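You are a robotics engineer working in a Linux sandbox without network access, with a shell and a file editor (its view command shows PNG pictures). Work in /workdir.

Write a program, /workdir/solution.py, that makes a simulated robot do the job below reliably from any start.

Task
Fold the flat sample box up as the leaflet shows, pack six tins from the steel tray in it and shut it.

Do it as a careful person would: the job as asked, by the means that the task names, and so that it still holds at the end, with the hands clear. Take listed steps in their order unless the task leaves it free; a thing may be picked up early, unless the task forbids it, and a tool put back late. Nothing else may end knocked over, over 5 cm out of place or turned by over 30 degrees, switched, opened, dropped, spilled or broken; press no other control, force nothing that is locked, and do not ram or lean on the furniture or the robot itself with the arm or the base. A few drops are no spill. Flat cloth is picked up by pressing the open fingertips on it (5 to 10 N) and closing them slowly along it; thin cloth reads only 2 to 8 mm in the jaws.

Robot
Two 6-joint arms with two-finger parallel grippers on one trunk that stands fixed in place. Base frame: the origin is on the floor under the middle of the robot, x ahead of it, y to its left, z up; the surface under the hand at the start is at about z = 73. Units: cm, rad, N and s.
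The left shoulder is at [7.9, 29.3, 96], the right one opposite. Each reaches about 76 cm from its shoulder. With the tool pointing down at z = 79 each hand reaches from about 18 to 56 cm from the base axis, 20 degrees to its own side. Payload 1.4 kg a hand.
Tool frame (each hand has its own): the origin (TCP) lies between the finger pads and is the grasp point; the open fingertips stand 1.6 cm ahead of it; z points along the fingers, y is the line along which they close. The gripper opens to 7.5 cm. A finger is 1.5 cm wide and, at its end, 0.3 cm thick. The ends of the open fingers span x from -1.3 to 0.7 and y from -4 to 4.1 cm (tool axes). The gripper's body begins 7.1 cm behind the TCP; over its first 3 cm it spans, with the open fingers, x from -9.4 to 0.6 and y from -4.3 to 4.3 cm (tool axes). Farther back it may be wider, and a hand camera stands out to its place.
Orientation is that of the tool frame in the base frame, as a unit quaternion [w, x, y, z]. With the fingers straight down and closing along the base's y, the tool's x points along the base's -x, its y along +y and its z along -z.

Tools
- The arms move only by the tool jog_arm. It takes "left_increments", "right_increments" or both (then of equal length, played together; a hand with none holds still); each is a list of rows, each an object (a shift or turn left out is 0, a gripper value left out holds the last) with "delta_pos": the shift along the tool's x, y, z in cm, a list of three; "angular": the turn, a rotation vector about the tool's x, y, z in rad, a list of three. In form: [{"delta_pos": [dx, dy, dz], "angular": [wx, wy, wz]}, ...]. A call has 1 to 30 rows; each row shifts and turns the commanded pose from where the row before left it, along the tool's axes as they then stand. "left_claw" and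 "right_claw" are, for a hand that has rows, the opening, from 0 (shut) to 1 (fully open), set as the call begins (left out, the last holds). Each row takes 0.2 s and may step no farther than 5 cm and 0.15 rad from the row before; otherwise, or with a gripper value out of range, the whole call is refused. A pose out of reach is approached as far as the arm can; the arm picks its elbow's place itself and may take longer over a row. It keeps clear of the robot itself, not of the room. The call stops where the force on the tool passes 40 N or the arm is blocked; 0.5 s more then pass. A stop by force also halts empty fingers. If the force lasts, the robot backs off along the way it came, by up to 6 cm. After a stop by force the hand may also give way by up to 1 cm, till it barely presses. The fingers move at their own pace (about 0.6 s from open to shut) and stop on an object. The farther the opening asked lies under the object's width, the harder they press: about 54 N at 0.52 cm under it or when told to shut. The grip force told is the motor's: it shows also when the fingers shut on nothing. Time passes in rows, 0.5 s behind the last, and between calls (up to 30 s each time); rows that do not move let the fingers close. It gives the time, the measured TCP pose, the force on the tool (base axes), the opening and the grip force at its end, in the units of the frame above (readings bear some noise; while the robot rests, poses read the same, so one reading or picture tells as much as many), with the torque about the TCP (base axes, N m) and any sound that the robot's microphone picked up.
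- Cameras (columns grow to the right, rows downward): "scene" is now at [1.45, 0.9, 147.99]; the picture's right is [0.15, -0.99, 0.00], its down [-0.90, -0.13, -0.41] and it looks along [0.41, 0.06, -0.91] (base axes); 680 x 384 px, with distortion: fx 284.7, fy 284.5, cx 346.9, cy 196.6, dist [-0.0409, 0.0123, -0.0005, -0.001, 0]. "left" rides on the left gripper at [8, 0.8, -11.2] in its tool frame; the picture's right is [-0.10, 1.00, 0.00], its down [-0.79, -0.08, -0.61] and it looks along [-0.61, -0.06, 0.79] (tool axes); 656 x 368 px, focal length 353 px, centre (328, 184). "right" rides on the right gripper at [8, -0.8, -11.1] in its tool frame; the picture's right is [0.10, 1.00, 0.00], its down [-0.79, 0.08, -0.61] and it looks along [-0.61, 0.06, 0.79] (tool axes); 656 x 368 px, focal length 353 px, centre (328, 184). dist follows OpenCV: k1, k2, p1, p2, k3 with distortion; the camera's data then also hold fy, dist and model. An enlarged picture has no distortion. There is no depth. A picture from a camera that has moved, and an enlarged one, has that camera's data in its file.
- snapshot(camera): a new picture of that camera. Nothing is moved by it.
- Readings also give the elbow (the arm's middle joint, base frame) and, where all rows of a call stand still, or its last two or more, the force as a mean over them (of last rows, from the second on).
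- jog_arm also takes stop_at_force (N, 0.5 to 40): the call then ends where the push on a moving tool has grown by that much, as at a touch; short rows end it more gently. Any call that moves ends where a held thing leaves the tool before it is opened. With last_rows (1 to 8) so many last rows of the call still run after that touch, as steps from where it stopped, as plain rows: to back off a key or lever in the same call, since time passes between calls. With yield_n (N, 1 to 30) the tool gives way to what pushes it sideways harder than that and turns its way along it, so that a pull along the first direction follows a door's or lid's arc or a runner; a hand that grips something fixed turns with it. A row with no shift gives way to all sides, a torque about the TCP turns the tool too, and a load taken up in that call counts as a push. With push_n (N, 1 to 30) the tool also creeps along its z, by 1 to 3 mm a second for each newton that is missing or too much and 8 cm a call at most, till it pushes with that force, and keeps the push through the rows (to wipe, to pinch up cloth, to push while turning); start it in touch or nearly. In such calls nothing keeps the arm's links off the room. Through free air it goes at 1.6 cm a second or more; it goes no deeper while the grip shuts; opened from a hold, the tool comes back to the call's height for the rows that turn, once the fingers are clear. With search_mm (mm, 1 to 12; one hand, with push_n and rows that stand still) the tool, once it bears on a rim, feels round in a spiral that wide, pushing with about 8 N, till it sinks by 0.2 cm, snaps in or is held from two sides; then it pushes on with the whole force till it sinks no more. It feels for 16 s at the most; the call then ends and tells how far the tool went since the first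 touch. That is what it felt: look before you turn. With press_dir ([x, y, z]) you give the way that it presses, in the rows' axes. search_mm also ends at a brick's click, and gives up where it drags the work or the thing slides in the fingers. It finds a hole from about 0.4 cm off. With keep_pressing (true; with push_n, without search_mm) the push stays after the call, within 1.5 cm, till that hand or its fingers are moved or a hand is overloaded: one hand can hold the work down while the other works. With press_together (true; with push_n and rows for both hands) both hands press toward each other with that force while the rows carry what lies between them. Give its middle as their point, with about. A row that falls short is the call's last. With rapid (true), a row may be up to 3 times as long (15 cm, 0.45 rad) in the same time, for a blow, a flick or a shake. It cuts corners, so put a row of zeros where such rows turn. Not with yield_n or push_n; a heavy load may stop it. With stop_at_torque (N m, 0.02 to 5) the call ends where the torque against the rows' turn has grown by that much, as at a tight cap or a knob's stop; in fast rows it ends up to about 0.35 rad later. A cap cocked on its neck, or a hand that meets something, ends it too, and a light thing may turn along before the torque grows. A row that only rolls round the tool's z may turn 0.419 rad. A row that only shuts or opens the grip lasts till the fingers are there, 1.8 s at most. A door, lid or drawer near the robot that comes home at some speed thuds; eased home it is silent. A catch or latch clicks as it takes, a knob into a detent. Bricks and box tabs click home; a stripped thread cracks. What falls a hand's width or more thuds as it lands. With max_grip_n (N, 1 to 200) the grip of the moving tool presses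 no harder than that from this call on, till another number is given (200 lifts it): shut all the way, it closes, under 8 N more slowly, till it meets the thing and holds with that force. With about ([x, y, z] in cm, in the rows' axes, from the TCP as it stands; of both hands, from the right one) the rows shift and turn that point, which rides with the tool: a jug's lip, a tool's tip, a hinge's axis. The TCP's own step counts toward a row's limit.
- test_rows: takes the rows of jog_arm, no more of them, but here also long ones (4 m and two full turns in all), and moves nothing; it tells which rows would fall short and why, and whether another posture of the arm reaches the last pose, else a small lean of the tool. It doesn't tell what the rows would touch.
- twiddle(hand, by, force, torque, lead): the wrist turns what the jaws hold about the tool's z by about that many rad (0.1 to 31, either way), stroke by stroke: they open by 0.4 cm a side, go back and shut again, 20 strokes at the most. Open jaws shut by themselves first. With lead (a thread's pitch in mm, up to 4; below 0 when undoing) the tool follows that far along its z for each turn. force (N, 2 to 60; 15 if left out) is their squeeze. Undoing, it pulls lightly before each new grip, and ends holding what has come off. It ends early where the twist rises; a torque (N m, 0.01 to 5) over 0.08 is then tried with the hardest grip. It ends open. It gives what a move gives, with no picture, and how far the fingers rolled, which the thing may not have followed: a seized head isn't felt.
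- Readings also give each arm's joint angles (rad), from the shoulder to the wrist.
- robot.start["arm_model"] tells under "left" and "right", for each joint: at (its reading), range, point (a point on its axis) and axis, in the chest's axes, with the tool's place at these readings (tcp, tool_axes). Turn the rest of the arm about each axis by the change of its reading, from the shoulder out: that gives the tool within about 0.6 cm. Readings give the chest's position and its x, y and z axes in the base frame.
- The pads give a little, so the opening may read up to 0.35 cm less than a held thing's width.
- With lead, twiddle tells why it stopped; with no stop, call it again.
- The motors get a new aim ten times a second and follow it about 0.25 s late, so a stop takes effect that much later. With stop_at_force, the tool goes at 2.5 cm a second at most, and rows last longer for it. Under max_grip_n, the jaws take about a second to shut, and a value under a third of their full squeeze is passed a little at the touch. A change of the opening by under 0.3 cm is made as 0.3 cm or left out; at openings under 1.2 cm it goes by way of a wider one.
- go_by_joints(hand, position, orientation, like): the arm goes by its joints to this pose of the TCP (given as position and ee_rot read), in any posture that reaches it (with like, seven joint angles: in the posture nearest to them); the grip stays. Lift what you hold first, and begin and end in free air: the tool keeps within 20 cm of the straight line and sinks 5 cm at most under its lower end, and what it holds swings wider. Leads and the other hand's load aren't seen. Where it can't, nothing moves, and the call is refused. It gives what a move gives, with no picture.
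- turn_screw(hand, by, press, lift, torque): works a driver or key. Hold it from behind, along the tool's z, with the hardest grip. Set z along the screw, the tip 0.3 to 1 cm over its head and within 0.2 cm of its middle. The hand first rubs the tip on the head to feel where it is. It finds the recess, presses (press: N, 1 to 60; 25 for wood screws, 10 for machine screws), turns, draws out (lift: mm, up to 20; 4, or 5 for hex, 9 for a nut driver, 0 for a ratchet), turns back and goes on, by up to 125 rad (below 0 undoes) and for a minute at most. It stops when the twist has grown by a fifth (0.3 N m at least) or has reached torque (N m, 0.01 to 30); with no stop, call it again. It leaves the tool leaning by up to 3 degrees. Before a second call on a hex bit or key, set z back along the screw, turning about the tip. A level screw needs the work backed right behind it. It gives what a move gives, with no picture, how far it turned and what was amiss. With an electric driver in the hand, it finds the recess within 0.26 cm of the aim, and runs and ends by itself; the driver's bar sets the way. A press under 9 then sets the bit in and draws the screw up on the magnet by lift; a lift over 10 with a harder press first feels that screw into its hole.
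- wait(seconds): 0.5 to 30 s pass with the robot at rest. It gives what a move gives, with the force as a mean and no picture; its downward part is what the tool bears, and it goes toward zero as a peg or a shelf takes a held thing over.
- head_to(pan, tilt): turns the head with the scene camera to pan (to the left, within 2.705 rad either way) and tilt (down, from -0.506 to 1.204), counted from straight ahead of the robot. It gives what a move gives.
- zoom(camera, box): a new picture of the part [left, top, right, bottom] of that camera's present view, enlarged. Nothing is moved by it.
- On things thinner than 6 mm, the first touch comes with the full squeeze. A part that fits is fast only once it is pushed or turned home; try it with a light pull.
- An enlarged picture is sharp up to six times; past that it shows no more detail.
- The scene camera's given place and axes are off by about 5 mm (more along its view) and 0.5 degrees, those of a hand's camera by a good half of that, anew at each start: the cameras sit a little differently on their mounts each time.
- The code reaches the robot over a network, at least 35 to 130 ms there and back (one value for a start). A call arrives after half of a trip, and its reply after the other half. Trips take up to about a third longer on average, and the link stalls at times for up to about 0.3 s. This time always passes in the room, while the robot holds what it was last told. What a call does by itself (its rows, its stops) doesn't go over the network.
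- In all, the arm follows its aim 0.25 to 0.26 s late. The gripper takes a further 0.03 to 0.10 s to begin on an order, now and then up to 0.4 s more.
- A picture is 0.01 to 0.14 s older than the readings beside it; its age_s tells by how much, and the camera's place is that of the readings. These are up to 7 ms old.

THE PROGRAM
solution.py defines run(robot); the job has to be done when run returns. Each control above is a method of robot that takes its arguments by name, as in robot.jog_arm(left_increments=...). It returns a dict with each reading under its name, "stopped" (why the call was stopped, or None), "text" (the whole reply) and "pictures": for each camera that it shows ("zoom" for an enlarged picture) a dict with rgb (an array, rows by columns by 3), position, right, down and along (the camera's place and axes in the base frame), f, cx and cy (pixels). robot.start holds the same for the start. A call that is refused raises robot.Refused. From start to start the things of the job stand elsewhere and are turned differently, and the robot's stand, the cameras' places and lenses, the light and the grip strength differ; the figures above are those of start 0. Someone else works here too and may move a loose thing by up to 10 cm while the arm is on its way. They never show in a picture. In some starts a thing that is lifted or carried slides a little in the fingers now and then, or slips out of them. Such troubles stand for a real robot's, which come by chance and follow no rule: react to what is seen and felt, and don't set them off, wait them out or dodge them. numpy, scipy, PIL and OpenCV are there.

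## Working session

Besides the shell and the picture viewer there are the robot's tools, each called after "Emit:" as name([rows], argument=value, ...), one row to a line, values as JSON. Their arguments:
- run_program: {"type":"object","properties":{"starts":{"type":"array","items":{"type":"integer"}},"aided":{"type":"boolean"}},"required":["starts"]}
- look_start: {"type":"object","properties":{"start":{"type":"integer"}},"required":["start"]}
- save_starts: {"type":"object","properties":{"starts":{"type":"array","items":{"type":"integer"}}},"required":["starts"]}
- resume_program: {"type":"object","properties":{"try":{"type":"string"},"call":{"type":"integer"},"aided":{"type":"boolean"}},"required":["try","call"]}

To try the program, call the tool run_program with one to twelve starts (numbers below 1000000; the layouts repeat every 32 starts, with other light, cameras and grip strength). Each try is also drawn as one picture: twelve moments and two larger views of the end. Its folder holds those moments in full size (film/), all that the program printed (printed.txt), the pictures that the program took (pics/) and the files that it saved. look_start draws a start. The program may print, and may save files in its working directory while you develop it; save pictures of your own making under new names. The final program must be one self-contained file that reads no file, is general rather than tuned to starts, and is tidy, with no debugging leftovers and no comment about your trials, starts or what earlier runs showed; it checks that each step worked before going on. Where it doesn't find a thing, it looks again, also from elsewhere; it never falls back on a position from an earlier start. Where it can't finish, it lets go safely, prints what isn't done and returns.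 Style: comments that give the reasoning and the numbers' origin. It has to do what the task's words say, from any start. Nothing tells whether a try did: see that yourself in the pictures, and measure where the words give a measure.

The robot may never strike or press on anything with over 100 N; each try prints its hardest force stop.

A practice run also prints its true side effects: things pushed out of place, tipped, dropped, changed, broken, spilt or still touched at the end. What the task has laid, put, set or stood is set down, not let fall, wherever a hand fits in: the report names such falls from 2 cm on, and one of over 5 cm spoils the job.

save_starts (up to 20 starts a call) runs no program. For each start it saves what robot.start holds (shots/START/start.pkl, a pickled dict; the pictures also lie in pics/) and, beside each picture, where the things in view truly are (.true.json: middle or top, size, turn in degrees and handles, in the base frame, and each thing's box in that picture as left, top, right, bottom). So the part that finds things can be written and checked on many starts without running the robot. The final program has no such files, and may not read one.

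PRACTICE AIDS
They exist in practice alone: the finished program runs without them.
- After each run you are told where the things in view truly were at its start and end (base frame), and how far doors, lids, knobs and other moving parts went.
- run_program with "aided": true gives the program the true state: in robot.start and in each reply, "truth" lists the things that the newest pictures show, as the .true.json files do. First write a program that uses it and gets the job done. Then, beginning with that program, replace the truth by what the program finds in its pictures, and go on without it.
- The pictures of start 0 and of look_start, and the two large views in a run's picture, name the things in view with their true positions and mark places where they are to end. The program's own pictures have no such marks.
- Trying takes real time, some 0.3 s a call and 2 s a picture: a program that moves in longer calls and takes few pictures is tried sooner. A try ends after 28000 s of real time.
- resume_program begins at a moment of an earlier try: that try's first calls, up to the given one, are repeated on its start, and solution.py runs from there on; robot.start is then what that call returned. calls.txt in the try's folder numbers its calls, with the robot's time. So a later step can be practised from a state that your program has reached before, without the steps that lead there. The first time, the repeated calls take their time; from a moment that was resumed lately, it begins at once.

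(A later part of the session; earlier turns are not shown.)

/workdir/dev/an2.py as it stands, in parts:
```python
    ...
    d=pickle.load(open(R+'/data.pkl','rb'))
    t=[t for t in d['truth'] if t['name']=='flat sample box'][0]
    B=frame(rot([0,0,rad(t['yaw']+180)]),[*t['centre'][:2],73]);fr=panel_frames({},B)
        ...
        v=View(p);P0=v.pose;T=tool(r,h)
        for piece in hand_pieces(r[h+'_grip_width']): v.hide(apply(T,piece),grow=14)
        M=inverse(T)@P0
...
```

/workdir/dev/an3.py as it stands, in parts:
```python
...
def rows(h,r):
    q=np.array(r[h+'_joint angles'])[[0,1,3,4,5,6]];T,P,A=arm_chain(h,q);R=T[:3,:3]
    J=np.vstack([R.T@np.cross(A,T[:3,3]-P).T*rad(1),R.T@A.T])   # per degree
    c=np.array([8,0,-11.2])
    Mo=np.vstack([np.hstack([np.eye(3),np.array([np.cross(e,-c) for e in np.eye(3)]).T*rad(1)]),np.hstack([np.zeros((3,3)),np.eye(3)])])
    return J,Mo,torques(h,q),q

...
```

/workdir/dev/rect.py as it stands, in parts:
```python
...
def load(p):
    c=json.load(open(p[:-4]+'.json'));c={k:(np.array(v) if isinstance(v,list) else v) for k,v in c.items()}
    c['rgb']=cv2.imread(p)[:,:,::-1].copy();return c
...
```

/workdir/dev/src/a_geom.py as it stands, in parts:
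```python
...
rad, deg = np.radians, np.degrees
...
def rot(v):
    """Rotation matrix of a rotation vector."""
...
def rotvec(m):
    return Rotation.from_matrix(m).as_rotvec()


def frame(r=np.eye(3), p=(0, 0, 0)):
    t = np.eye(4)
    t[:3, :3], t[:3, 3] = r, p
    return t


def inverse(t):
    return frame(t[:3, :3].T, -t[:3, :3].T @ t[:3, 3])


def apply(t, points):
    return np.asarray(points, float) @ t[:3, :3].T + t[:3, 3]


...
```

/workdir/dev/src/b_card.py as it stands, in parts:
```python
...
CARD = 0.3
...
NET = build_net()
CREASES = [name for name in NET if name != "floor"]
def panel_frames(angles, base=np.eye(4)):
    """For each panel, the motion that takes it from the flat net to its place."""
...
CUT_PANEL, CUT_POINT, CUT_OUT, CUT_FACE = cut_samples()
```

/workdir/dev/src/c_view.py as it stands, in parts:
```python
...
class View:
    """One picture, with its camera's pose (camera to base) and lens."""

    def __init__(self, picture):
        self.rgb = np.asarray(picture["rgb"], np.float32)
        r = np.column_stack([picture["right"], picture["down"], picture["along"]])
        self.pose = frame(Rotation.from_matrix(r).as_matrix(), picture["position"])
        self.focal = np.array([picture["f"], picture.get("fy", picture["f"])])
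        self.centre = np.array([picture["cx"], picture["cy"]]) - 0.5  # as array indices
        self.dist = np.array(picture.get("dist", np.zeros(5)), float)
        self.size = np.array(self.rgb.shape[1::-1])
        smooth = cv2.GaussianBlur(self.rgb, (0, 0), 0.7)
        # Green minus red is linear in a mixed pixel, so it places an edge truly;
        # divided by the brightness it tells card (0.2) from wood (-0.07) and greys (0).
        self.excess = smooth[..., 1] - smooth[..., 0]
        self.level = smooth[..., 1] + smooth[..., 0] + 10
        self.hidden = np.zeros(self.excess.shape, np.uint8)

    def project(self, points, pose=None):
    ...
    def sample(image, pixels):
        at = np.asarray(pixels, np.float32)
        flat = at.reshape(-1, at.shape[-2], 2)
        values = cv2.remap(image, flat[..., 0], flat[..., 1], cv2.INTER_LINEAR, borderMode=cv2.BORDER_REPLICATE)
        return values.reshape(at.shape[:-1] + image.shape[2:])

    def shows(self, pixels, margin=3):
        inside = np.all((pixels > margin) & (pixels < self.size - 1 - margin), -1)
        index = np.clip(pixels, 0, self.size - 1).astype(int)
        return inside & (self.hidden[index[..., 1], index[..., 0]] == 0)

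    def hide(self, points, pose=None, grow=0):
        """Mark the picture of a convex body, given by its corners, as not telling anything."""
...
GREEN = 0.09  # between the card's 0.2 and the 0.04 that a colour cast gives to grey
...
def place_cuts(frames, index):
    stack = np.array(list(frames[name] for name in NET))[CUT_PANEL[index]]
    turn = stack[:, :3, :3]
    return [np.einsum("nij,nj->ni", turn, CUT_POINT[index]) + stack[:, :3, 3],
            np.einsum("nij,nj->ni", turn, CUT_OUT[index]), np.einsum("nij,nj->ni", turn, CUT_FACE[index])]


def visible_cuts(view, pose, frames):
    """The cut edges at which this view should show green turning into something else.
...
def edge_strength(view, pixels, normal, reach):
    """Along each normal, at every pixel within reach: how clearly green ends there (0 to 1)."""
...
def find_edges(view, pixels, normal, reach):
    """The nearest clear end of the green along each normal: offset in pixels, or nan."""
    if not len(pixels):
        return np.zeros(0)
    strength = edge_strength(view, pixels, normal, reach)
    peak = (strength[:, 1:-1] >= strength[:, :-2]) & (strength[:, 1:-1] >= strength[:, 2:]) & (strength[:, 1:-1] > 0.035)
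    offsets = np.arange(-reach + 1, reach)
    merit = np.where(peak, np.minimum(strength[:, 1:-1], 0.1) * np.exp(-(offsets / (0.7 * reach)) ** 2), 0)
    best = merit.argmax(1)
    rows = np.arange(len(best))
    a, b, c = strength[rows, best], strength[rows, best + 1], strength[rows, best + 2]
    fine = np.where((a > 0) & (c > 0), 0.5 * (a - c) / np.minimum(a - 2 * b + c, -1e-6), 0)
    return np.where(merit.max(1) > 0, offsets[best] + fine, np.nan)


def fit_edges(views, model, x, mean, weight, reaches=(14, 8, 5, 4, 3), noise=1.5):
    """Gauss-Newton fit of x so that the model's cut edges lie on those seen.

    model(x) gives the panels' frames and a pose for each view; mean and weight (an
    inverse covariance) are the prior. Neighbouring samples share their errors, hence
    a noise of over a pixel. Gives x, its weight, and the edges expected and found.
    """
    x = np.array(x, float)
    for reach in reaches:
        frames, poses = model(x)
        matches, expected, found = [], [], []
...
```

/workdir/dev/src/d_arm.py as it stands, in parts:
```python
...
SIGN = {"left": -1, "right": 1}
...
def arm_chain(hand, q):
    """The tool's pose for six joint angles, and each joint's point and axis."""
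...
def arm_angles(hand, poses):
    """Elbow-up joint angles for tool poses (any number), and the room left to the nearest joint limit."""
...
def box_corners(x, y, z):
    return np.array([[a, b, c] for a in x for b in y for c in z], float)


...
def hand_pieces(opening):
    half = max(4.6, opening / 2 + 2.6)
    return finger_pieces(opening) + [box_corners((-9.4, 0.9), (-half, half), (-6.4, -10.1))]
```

```bash
cd /workdir
python3 - <<'EOF'
s=open('/workdir/dev/src/c_view.py').read()
s=s[:s.index("\n\ndef fit_edges")]
open('/workdir/dev/src/c_view.py','w').write(s)
EOF
cat >> dev/src/d_arm.py <<'EOF'


WRIST_PIECES = [box_corners((-7.6, -1.2), (-3.2, 3.2), (-10, -20)),  # the gripper's motor
                box_corners((5.5, 10.8), (-3, 3), (-10, -14.8)),  # the camera
                box_corners((-2, 7), (-1.3, 1.3), (-12, -15))]  # its stalk


def link_piece(a, b, radius):
    return np.vstack([p + box_corners(*[(-radius, radius)] * 3) * 0.85 for p in (a, b)])


def arm_pieces(hand, q, opening):
    """Convex pieces that cover the whole arm, in the base frame."""
    tool, points, _ = arm_chain(hand, q)
    links = [link_piece(a, b, r) for a, b, r in zip(points[1:4], points[2:5], (6, 5, 4.5))]
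    return [apply(tool, piece) for piece in hand_pieces(opening) + WRIST_PIECES] + links


def sag(hand, q):
    """How far the joints give under the arm's weight, beyond their mean (degrees).

    Hand-camera views of a known object give 0.25 and 0.6 degrees per N m at the
    elbow and the wrist; the masses (kg) need only be rough for that.
    """
    tool, points, joint_axes = arm_chain(hand, q)
    loads = ((1.0, (points[2] + points[3]) / 2), (0.4, points[4]), (0.8, apply(tool, [-3.5, 0, -10])))
    torque = [sum(0.0981 * m * joint_axes[j] @ np.cross(at - points[j], -Z) for m, at in loads[j - 2:]) for j in (2, 3)]
    return np.array([0, 0, 0.25 * (torque[0] - 4.0), 0.6 * (torque[1] - 0.7), 0, 0])
EOF
cat > dev/src/e_world.py <<'EOF'


# ---------------------------------------------------------------- what is where
TABLE_Z = 73.0
HANDS = ("left", "right")


def blocks(**sizes):
    ends = np.cumsum(list(sizes.values()))
    return {name: np.arange(end - size, end) for (name, size), end in zip(sizes.items(), ends)}


# The state, in cm and degrees. A joint truly stands at its reading plus a fixed
# offset plus a small play that changes as it moves; a mount is a camera's error.
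SLOT = blocks(box=6, creases=len(CREASES), scene_mount=6, left_offset=6, left_play=6, left_mount=6,
              right_offset=6, right_play=6, right_mount=6)
SLOT.update({name: SLOT["creases"][[k]] for k, name in enumerate(CREASES)})
PLAY = np.array([0.12, 0.12, 0.15, 0.3, 0.3, 0.2])
# The hand cameras' places in their tool frames; the pictures' own are noisy.
LENS = {hand: frame(Rotation.from_matrix(np.array([[0.098 * s, -0.787, -0.609], [0.995, 0.078 * s, 0.059 * s],
                                                   [0, -0.612, 0.791]])).as_matrix(), [8.0, -0.79 * s, -11.2])
        for hand, s in SIGN.items()}


def carried_by(crease):
    """For each panel: does it turn with this crease?"""
    def hangs(name):
        return name is not None and (name == crease or hangs(NET[name].parent))
    return np.array([hangs(name) for name in NET])


CARRIED = {name: carried_by(name) for name in CREASES}


def twists(pose_of, x, slots):
    """How a pose moves (shift at the origin, turn) per unit of each of these state values."""
    back, result = inverse(pose_of(x)), []
    for k in slots:
        nudged = x.copy()
        nudged[k] += 1e-4
        d = (pose_of(nudged) @ back) / 1e-4
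        result.append([*d[:3, 3], d[2, 1], d[0, 2], d[1, 0]])
    return np.array(result).T


class World:
    """A Kalman filter over the box, its creases, and the errors of arms and cameras."""

    def __init__(self):
        spread = np.zeros(SLOT["right_mount"][-1] + 1)
        spread[SLOT["box"]] = 1
        spread[SLOT["creases"]] = 0.3
        spread[SLOT["scene_mount"]] = [0.5, 0.5, 0.8, 0.5, 0.5, 0.5]
        for hand in HANDS:
            spread[SLOT[hand + "_offset"]] = [1.0, 1.3, 1.5, 3.0, 2.0, 2.0]
            spread[SLOT[hand + "_play"]] = PLAY
            spread[SLOT[hand + "_mount"]] = [0.2, 0.2, 0.25, 0.3, 0.3, 0.3]
        self.x, self.cov = np.zeros(len(spread)), np.diag(spread ** 2)
        self.joints, self.opening = {}, {}

    def assume(self, name, value, spread):
        """Forget what was known of a part of the state, and take this instead."""
        slots = SLOT[name]
        self.cov[slots, :] = self.cov[:, slots] = 0
        self.cov[slots, slots] = np.square(spread)
        self.x[slots] = value

    def doubt(self, name, spread):
        self.cov[SLOT[name], SLOT[name]] += np.square(spread)

    def spread(self, name):
        return np.sqrt(self.cov[SLOT[name], SLOT[name]])

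    def put_box(self, pose, shift=0.5, turn=2.0, loose=False):
        """The box is about at this pose: flat on the table, or loose in height and tilt."""
        yaw = np.arctan2(pose[1, 0], pose[0, 0])
        tilt = deg(rotvec(rot(-Z * yaw) @ pose[:3, :3]))[:2] if loose else (0, 0)
        self.assume("box", [*pose[:2, 3], pose[2, 3] - TABLE_Z if loose else 0, *tilt, deg(yaw)],
                    [shift, shift, shift if loose else 0.03, *[turn if loose else 0.1] * 2, turn])

    def note_readings(self, reply):
        for hand in HANDS:
            q = np.delete(reply[hand + "_joint angles"], 2)
            # The play is new after about half a radian of travel.
            keep = np.exp(-np.abs(q - self.joints.get(hand, q)) / 0.5)
            slots = SLOT[hand + "_play"]
            self.x[slots] *= keep
            self.cov[slots, :] *= keep[:, None]
            self.cov[:, slots] *= keep
            self.cov[slots, slots] += PLAY ** 2 * (1 - keep ** 2)
            self.joints[hand], self.opening[hand] = q, reply[hand + "_grip_width"]

    def box(self, x=None):
        b = (self.x if x is None else x)[SLOT["box"]]
        return frame(rot(Z * rad(b[5])) @ rot(rad([b[3], b[4], 0])), b[:3] + TABLE_Z * Z)

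    def angles(self, x=None):
        return dict(zip(CREASES, (self.x if x is None else x)[SLOT["creases"]]))

    def frames(self, x=None):
        return panel_frames(self.angles(x), self.box(x))

    def joint_error(self, hand, q, x):
        return rad(x[SLOT[hand + "_offset"]] + x[SLOT[hand + "_play"]] + sag(hand, q))

    def true_joints(self, hand, x=None):
        return self.joints[hand] + self.joint_error(hand, self.joints[hand], self.x if x is None else x)

    def tool(self, hand, x=None):
        """Where the tool truly is."""
        return arm_chain(hand, self.true_joints(hand, x))[0]

    def reading_for(self, hand, pose):
        """The pose to command for the tool to be truly at this one."""
        q = arm_angles(hand, pose)[0]
        return arm_chain(hand, q - self.joint_error(hand, q, self.x))[0] @ inverse(arm_chain(hand, q)[0]) @ pose

    def pose_for(self, hand, reading):
        q = arm_angles(hand, reading)[0]
        return arm_chain(hand, q + self.joint_error(hand, q, self.x))[0] @ inverse(arm_chain(hand, q)[0]) @ reading

    def camera(self, view, x=None):
        x = self.x if x is None else x
        mount = x[SLOT[view.camera + "_mount"]]
        if view.camera == "scene":
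            return frame(rot(rad(mount[3:])) @ view.pose[:3, :3], view.pose[:3, 3] + mount[:3])
        return self.tool(view.camera, x) @ LENS[view.camera] @ frame(rot(rad(mount[3:])), mount[:3])

    def view(self, camera, picture):
        """A picture taken at the last readings, with the arms masked out."""
        view = View(camera, picture)
        pose = self.camera(view)
        for hand in HANDS:
            pieces = arm_pieces(hand, self.true_joints(hand), self.opening[hand])
            for piece in pieces[:5] if hand == camera else pieces:
                view.hide(piece, pose, grow=12 if hand == camera else 3)
        return view

    def edge_slopes(self, view, x, index, normal):
        """Pixels of these edge points, and how they move along their normals with the state."""
        frames, pose = self.frames(x), self.camera(view, x)
        points = place_cuts(frames, index)[0]
        pixels = view.project(points, pose)
        pull = np.column_stack([np.sum((view.project(points + 0.01 * e, pose) - pixels) * normal, 1) / 0.01 for e in (X, Y, Z)])
        wrench = np.hstack([pull, np.cross(points, pull)])
        slope = np.zeros((len(index), len(x)))
        slope[:, SLOT["box"]] = wrench @ twists(self.box, x, SLOT["box"])
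        for name in CREASES:
            axis = rad(frames[name][:3, :3] @ NET[name].axis)
            twist = np.r_[np.cross(apply(frames[name], NET[name].pivot), axis), axis]
            slope[:, SLOT[name][0]] = (wrench @ twist) * CARRIED[name][CUT_PANEL[index]]
        slots = np.concatenate([SLOT[key] for key in SLOT if key.startswith(view.camera + "_")])
        slope[:, slots] = -wrench @ twists(lambda at: self.camera(view, at), x, slots)
        return pixels, slope

    def fit(self, views, start=None, rounds=9):
        """Move the state till the model's cut edges lie on those seen (iterated Kalman update).

        Each edge is looked for only as far off as the state's doubt allows, and
        counts the less the farther it lies from what the others say. Gives the
        new state, its covariance, and the edge points expected and found.
        """
        x = (self.x if start is None else start).copy()
        prior = np.linalg.inv(self.cov)
        cov = self.cov
        for turn in range(rounds):
            rows = []
            for view in views:
                index, _, normal = visible_cuts(view, self.camera(view, x), self.frames(x))
                pixels, slope = self.edge_slopes(view, x, index, normal)
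                doubt = np.sqrt(np.einsum("ij,jk,ik->i", slope, cov, slope))
                reach = np.clip(2.5 * doubt + 2.5, 3, 45)
                rows.append((index, find_edges(view, pixels, normal, reach), slope, reach))
            index, offset, slope, reach = (np.concatenate(column) for column in zip(*rows))
            expected, ok = index, ~np.isnan(offset)
            index, offset, slope, reach = index[ok], offset[ok], slope[ok], reach[ok]
            step = np.zeros(len(x))
            for scale in (0.6, 0.4, 0.3, 0.25, 0.25):
                # Neighbouring points share their errors, hence a noise of over a pixel.
                trust = 1 / (1 + ((slope @ step - offset) / (scale * reach)) ** 2) ** 2 / (0.6 * reach) ** 2
                weight = prior + slope.T @ (slope * trust[:, None])
                step = np.linalg.solve(weight, prior @ (self.x - x) + slope.T @ (trust * offset))
            x += step
            cov = np.linalg.inv(weight) + self.cov * 0.25 ** (turn + 1) * (turn < rounds - 3)
        return x, cov, expected, index[np.abs(slope @ step - offset) < 1.5]

    def update(self, views, start=None, share=0.6):
        """Take in what the views show, if enough of the expected edges are there."""
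        x, cov, expected, found = self.fit(views, start)
        good = len(found) >= max(12, share * len(expected))
        if good:
            self.x, self.cov = x, (cov + cov.T) / 2
        self.expected, self.found = expected, found
        return good


def top_view(view, pose, height, corner, size, pitch):
    """The pixels of a level grid: rows along x, columns along y."""
    grid = np.mgrid[:size[0], :size[1]].transpose(1, 2, 0) * pitch + corner
    pixels = view.project(np.dstack([grid, np.full(size, height)]), pose)
    return pixels, view.shows(pixels)


def find_blank(view, pose):
    """The flat blank's pose by its green shape, at any turn, and the share of it that shows."""
    pitch, corner, half = 0.5, np.array([-25.0, -100.0]), 70
    pixels, shown = top_view(view, pose, TABLE_Z + CARD, corner, (280, 400), pitch)
    green = view.sample(view.excess, pixels) / view.sample(view.level, pixels) > GREEN
    evidence = (np.where(green, 1, -1) * shown).astype(np.float32)
    grid = np.mgrid[-half:half + 1, -half:half + 1].transpose(1, 2, 0) * pitch
    outside = np.min([panel.outside(grid) for panel in NET.values()], 0)
    shape = np.where(outside < 0, 1, np.where(outside < 2, -1, 0)).astype(np.float32)
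    best = (-np.inf,)
    for yaw in range(-180, 180, 4):
        turned = cv2.warpAffine(shape, cv2.getRotationMatrix2D((half, half), yaw, 1), shape.shape)
        score = cv2.matchTemplate(evidence, turned, cv2.TM_CCORR)
        cell = np.unravel_index(score.argmax(), score.shape)
        best = max(best, (score[cell] / np.abs(shape).sum(), yaw, cell))
    score, yaw, cell = best
    return frame(rot(Z * rad(yaw)), [*(corner + (np.array(cell) + half) * pitch), TABLE_Z]), score
EOF
python3 - <<'EOF'
s=open('/workdir/dev/src/c_view.py').read()
s=s.replace('''    def __init__(self, picture):
        self.rgb''','''    def __init__(self, camera, picture):
        self.camera = camera
        self.rgb''')
s=s.replace('''    """The nearest clear end of the green along each normal: offset in pixels, or nan."""
    if not len(pixels):
        return np.zeros(0)
    strength = edge_strength(view, pixels, normal, reach)
''','''    """The nearest clear end of the green along each normal, each within its reach: pixels, or nan."""
    if not len(pixels):
        return np.zeros(0)
    widest = int(np.ceil(reach.max())) + 1
    strength = edge_strength(view, pixels, normal, widest)
''').replace('''    offsets = np.arange(-reach + 1, reach)
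    merit = np.where(peak, np.minimum(strength[:, 1:-1], 0.1) * np.exp(-(offsets / (0.7 * reach)) ** 2), 0)
''','''    offsets = np.arange(-widest + 1, widest)
    share = np.abs(offsets) / reach[:, None]
    merit = np.where(peak & (share <= 1), np.minimum(strength[:, 1:-1], 0.1) * np.exp(-2 * share ** 2), 0)
''')
open('/workdir/dev/src/c_view.py','w').write(s+'\n')
EOF
cat > dev/load.py <<'EOF'
import pickle,sys,glob,time
exec(''.join(open(f).read() for f in sorted(glob.glob('/workdir/dev/src/*.py'))))
np.set_printoptions(precision=2,suppress=True,linewidth=220)
def draw(w,view,x=None):
    im=np.clip(255*(view.rgb/255)**0.7,0,255).astype(np.uint8)[:,:,::-1].copy()
    idx,px,n=visible_cuts(view,w.camera(view,x),w.frames(x))
    o=find_edges(view,px,n,np.full(len(px),3.))
    for p,k in zip(px,o): cv2.circle(im,(int(round(p[0])),int(round(p[1]))),1,(0,0,255) if not abs(k)<1.5 else (255,255,0),-1)
    im[view.hidden>0]//=2
    return im
EOF
cat > /tmp/t.py <<'EOF'
exec(open('/workdir/dev/load.py').read())
for st in (15,22,8):
    d=pickle.load(open(f'/workdir/runs/013_start{st}/data.pkl','rb'))
    t=[t for t in d['truth'] if t['name']=='flat sample box'][0]
    w=World();r=dict(d['views'][13][1]);
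    r['left_joint angles']=[-0.318, 0.103, 0.0, 1.838, 1.201, 1.571, -0.023];w.note_readings(r)
    t0=time.time();v=w.view('scene',d['scene']);B,sc=find_blank(v,v.pose);print(time.time()-t0,sc,B[:2,3],deg(np.arctan2(B[1,0],B[0,0])),t['centre'],t['yaw']+180)
    w.put_box(B,0.7,3);t0=time.time();print(w.update([w.view('scene',d['zoom'])]),len(w.expected),len(w.found),w.x[:6],time.time()-t0)
    o=[]
    for h,r,p in d['views']:
        w.note_readings(r);T0=w.tool(h);ok=w.update([w.view(h,p)]);T1=w.tool(h)
        o.append('%d:%d/%d %.2f'%(ok,len(w.found),len(w.expected),np.linalg.norm(T1[:3,3]-T0[:3,3])))
    print(' '.join(o));print(w.x[:6])
    for k in ('scene_mount','left_offset','left_mount','right_offset','right_mount'): print(k,w.x[SLOT[k]],w.spread(k))
EOF
python3 /tmp/t.py
```

```text
0.1736915111541748 0.8609998 [ 44. -13.] -8.0 [44.3, -13.4, 73.1] 354.0
True 322 313 [ 43.88 -12.97   0.    -0.     0.    -6.5 ] 0.0822446346282959
1:187/204 0.77 1:73/81 0.23 1:54/54 0.06 1:133/142 0.18 1:74/83 0.12 1:59/68 0.12 1:197/219 0.19 1:93/109 0.10 1:88/95 0.18 1:150/162 0.08 1:193/212 0.29 1:31/31 0.01 1:154/163 0.11 1:131/139 0.15 1:128/128 0.88 1:165/168 0.14 1:66/72 0.05 1:123/139 0.11 1:45/47 0.20 1:117/130 0.14 1:73/82 0.08 1:54/55 0.05 1:134/159 0.15 1:93/94 0.07 1:85/93 0.12 1:151/155 0.10 1:88/95 0.15 1:179/197 0.07
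[ 44.05 -13.46   0.    -0.02   0.06  -5.85]
scene_mount [ 0.22 -0.58 -0.42 -0.24  0.02  0.51] [0.2  0.27 0.18 0.17 0.16 0.19]
left_offset [-0.45  0.47 -0.11  1.04 -0.95 -1.04] [0.15 0.25 0.37 0.25 0.19 0.32]
left_mount [ 0.01 -0.13  0.03 -0.05 -0.14 -0.08] [0.07 0.06 0.08 0.12 0.19 0.23]
right_offset [ 0.2  -0.17  0.4   0.86  1.77  2.08] [0.18 0.23 0.31 0.21 0.16 0.32]
right_mount [ 0.05  0.01 -0.15  0.08 -0.08 -0.03] [0.07 0.06 0.06 0.11 0.19 0.23]
0.1369013786315918 0.88855326 [42.5 -6.5] -4.0 [42.2, -7.5, 73.1] 356.0
True 289 289 [42.5  -6.57 -0.    0.    0.   -3.42] 0.06867504119873047
1:139/146 1.67 1:144/153 0.27 1:99/107 0.24 1:114/122 0.20 1:89/96 0.09 1:107/114 0.07 1:95/102 0.14 1:62/69 0.11 1:76/77 0.05 1:58/59 0.05 1:81/88 0.04 1:61/66 0.13 1:143/158 0.28 1:145/154 0.11 1:62/64 0.48 1:109/109 0.39 1:154/172 0.20 1:174/176 0.09 1:120/127 0.12 1:87/95 0.03 1:74/85 0.31 1:100/103 0.09 1:77/78 0.11 1:107/121 0.11 1:122/128 0.12 1:55/62 0.15 1:103/114 0.11 1:110/112 0.13
[42.01 -6.73 -0.01 -0.07  0.14 -2.79]
scene_mount [-0.26 -0.15  0.13 -0.24  0.08  0.56] [0.23 0.31 0.2  0.19 0.18 0.17]
left_offset [-0.49  0.58 -0.47  3.06  2.97  0.61] [0.13 0.22 0.3  0.22 0.18 0.32]
left_mount [0.03 0.19 0.08 0.19 0.19 0.12] [0.08 0.06 0.08 0.13 0.21 0.24]
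right_offset [ 2.11 -0.3   0.55 -0.89  2.19 -2.2 ] [0.18 0.26 0.44 0.34 0.21 0.32]
right_mount [ 0.01 -0.14  0.28  0.03 -0.09 -0.14] [0.08 0.08 0.09 0.14 0.2  0.24]
0.12406206130981445 0.8861606 [40. -9.] 24.000000000000004 [39.9, -9.2, 73.1] 26.0
True 291 291 [40.   -9.1  -0.   -0.01 -0.   25.47] 0.06328082084655762
1:158/164 2.43 1:126/140 0.15 1:63/65 0.24 1:104/115 0.13 1:53/68 0.12 1:100/110 0.17 1:67/69 0.49 1:106/112 0.17 1:133/135 0.12 1:142/146 0.29 0:0/187 0.00 1:122/124 0.13 0:0/108 0.00 1:159/180 0.13 1:85/85 0.92 1:93/114 0.50 1:92/101 0.10 1:73/77 0.17 1:175/184 0.15 1:110/121 0.21 1:61/61 0.11 1:71/77 0.12 1:104/107 0.08 1:84/87 0.07 1:86/86 0.15 1:72/81 0.20 1:72/78 0.14 1:152/164 0.06
[38.74 -8.77  0.01  0.07  0.13 26.09]
scene_mount [-0.92  0.02  0.45  0.16  0.41  0.59] [0.25 0.26 0.23 0.16 0.21 0.17]
left_offset [-1.    1.15 -0.42  4.72  0.89  1.31] [0.13 0.26 0.36 0.27 0.19 0.33]
left_mount [-0.03 -0.26  0.24 -0.47 -0.08 -0.08] [0.07 0.06 0.12 0.12 0.19 0.24]
right_offset [0.4  0.24 0.05 2.53 0.02 1.27] [0.18 0.24 0.33 0.27 0.21 0.32]
right_mount [ 0.31 -0.16  0.25 -0.01  0.13 -0.06] [0.08 0.07 0.07 0.12 0.2  0.24]
```

```bash
cd /workdir && cat > /tmp/t.py <<'EOF'
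exec(open('/workdir/dev/load.py').read())
d=pickle.load(open(f'/workdir/runs/013_start8/data.pkl','rb'))
ims=[]
for k in (4,10,12):
    h,r,p=d['views'][k];v=View(h,p);g=v.excess/v.level
    print(np.percentile(g,[5,25,50,75,95]))
    ims.append(np.vstack([p['rgb'][:,:,::-1],np.dstack([np.clip(128+g*600,0,255).astype(np.uint8)]*3)]))
cv2.imwrite('/tmp/a.png',cv2.resize(np.hstack(ims),None,fx=.6,fy=.6))
EOF
python3 /tmp/t.py
```

```text
[-0.08 -0.03  0.16  0.18  0.19]
[-0.09 -0.06 -0.04  0.16  0.19]
[-0.09 -0.08 -0.02  0.17  0.19]
```

View /tmp/a.png

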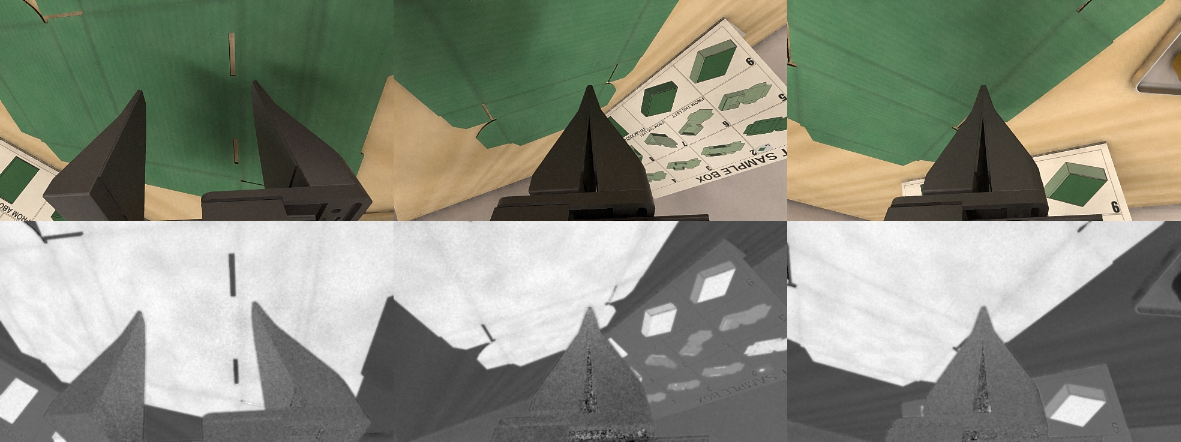

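```bash
cd /workdir; ls; ls dev dev/src; wc -l dev/src/*.py dev/lib1.py; cat dev/mk.sh
```

```text
dev
pics
runs
shots
solution.py
start0
dev:
an1.py
an2.py
an3.py
e1.py
e2.py
e3.py
e4.py
e5.py
e6.py
e7.py
kin.py
lib0.py
lib1.py
load.py
mk.sh
mont.py
rect.py
src
summ.py

dev/src:
a_geom.py
b_card.py
c_view.py
d_arm.py
e_world.py
   52 dev/src/a_geom.py
   91 dev/src/b_card.py
  142 dev/src/c_view.py
  100 dev/src/d_arm.py
  220 dev/src/e_world.py
   72 dev/lib1.py
  677 total
#!/bin/bash
# experiment build: dev/mk.sh e5
cd /workdir; cat dev/src/a_geom.py dev/src/b_card.py dev/src/c_view.py dev/src/d_arm.py dev/lib1.py dev/$1.py > solution.py
```

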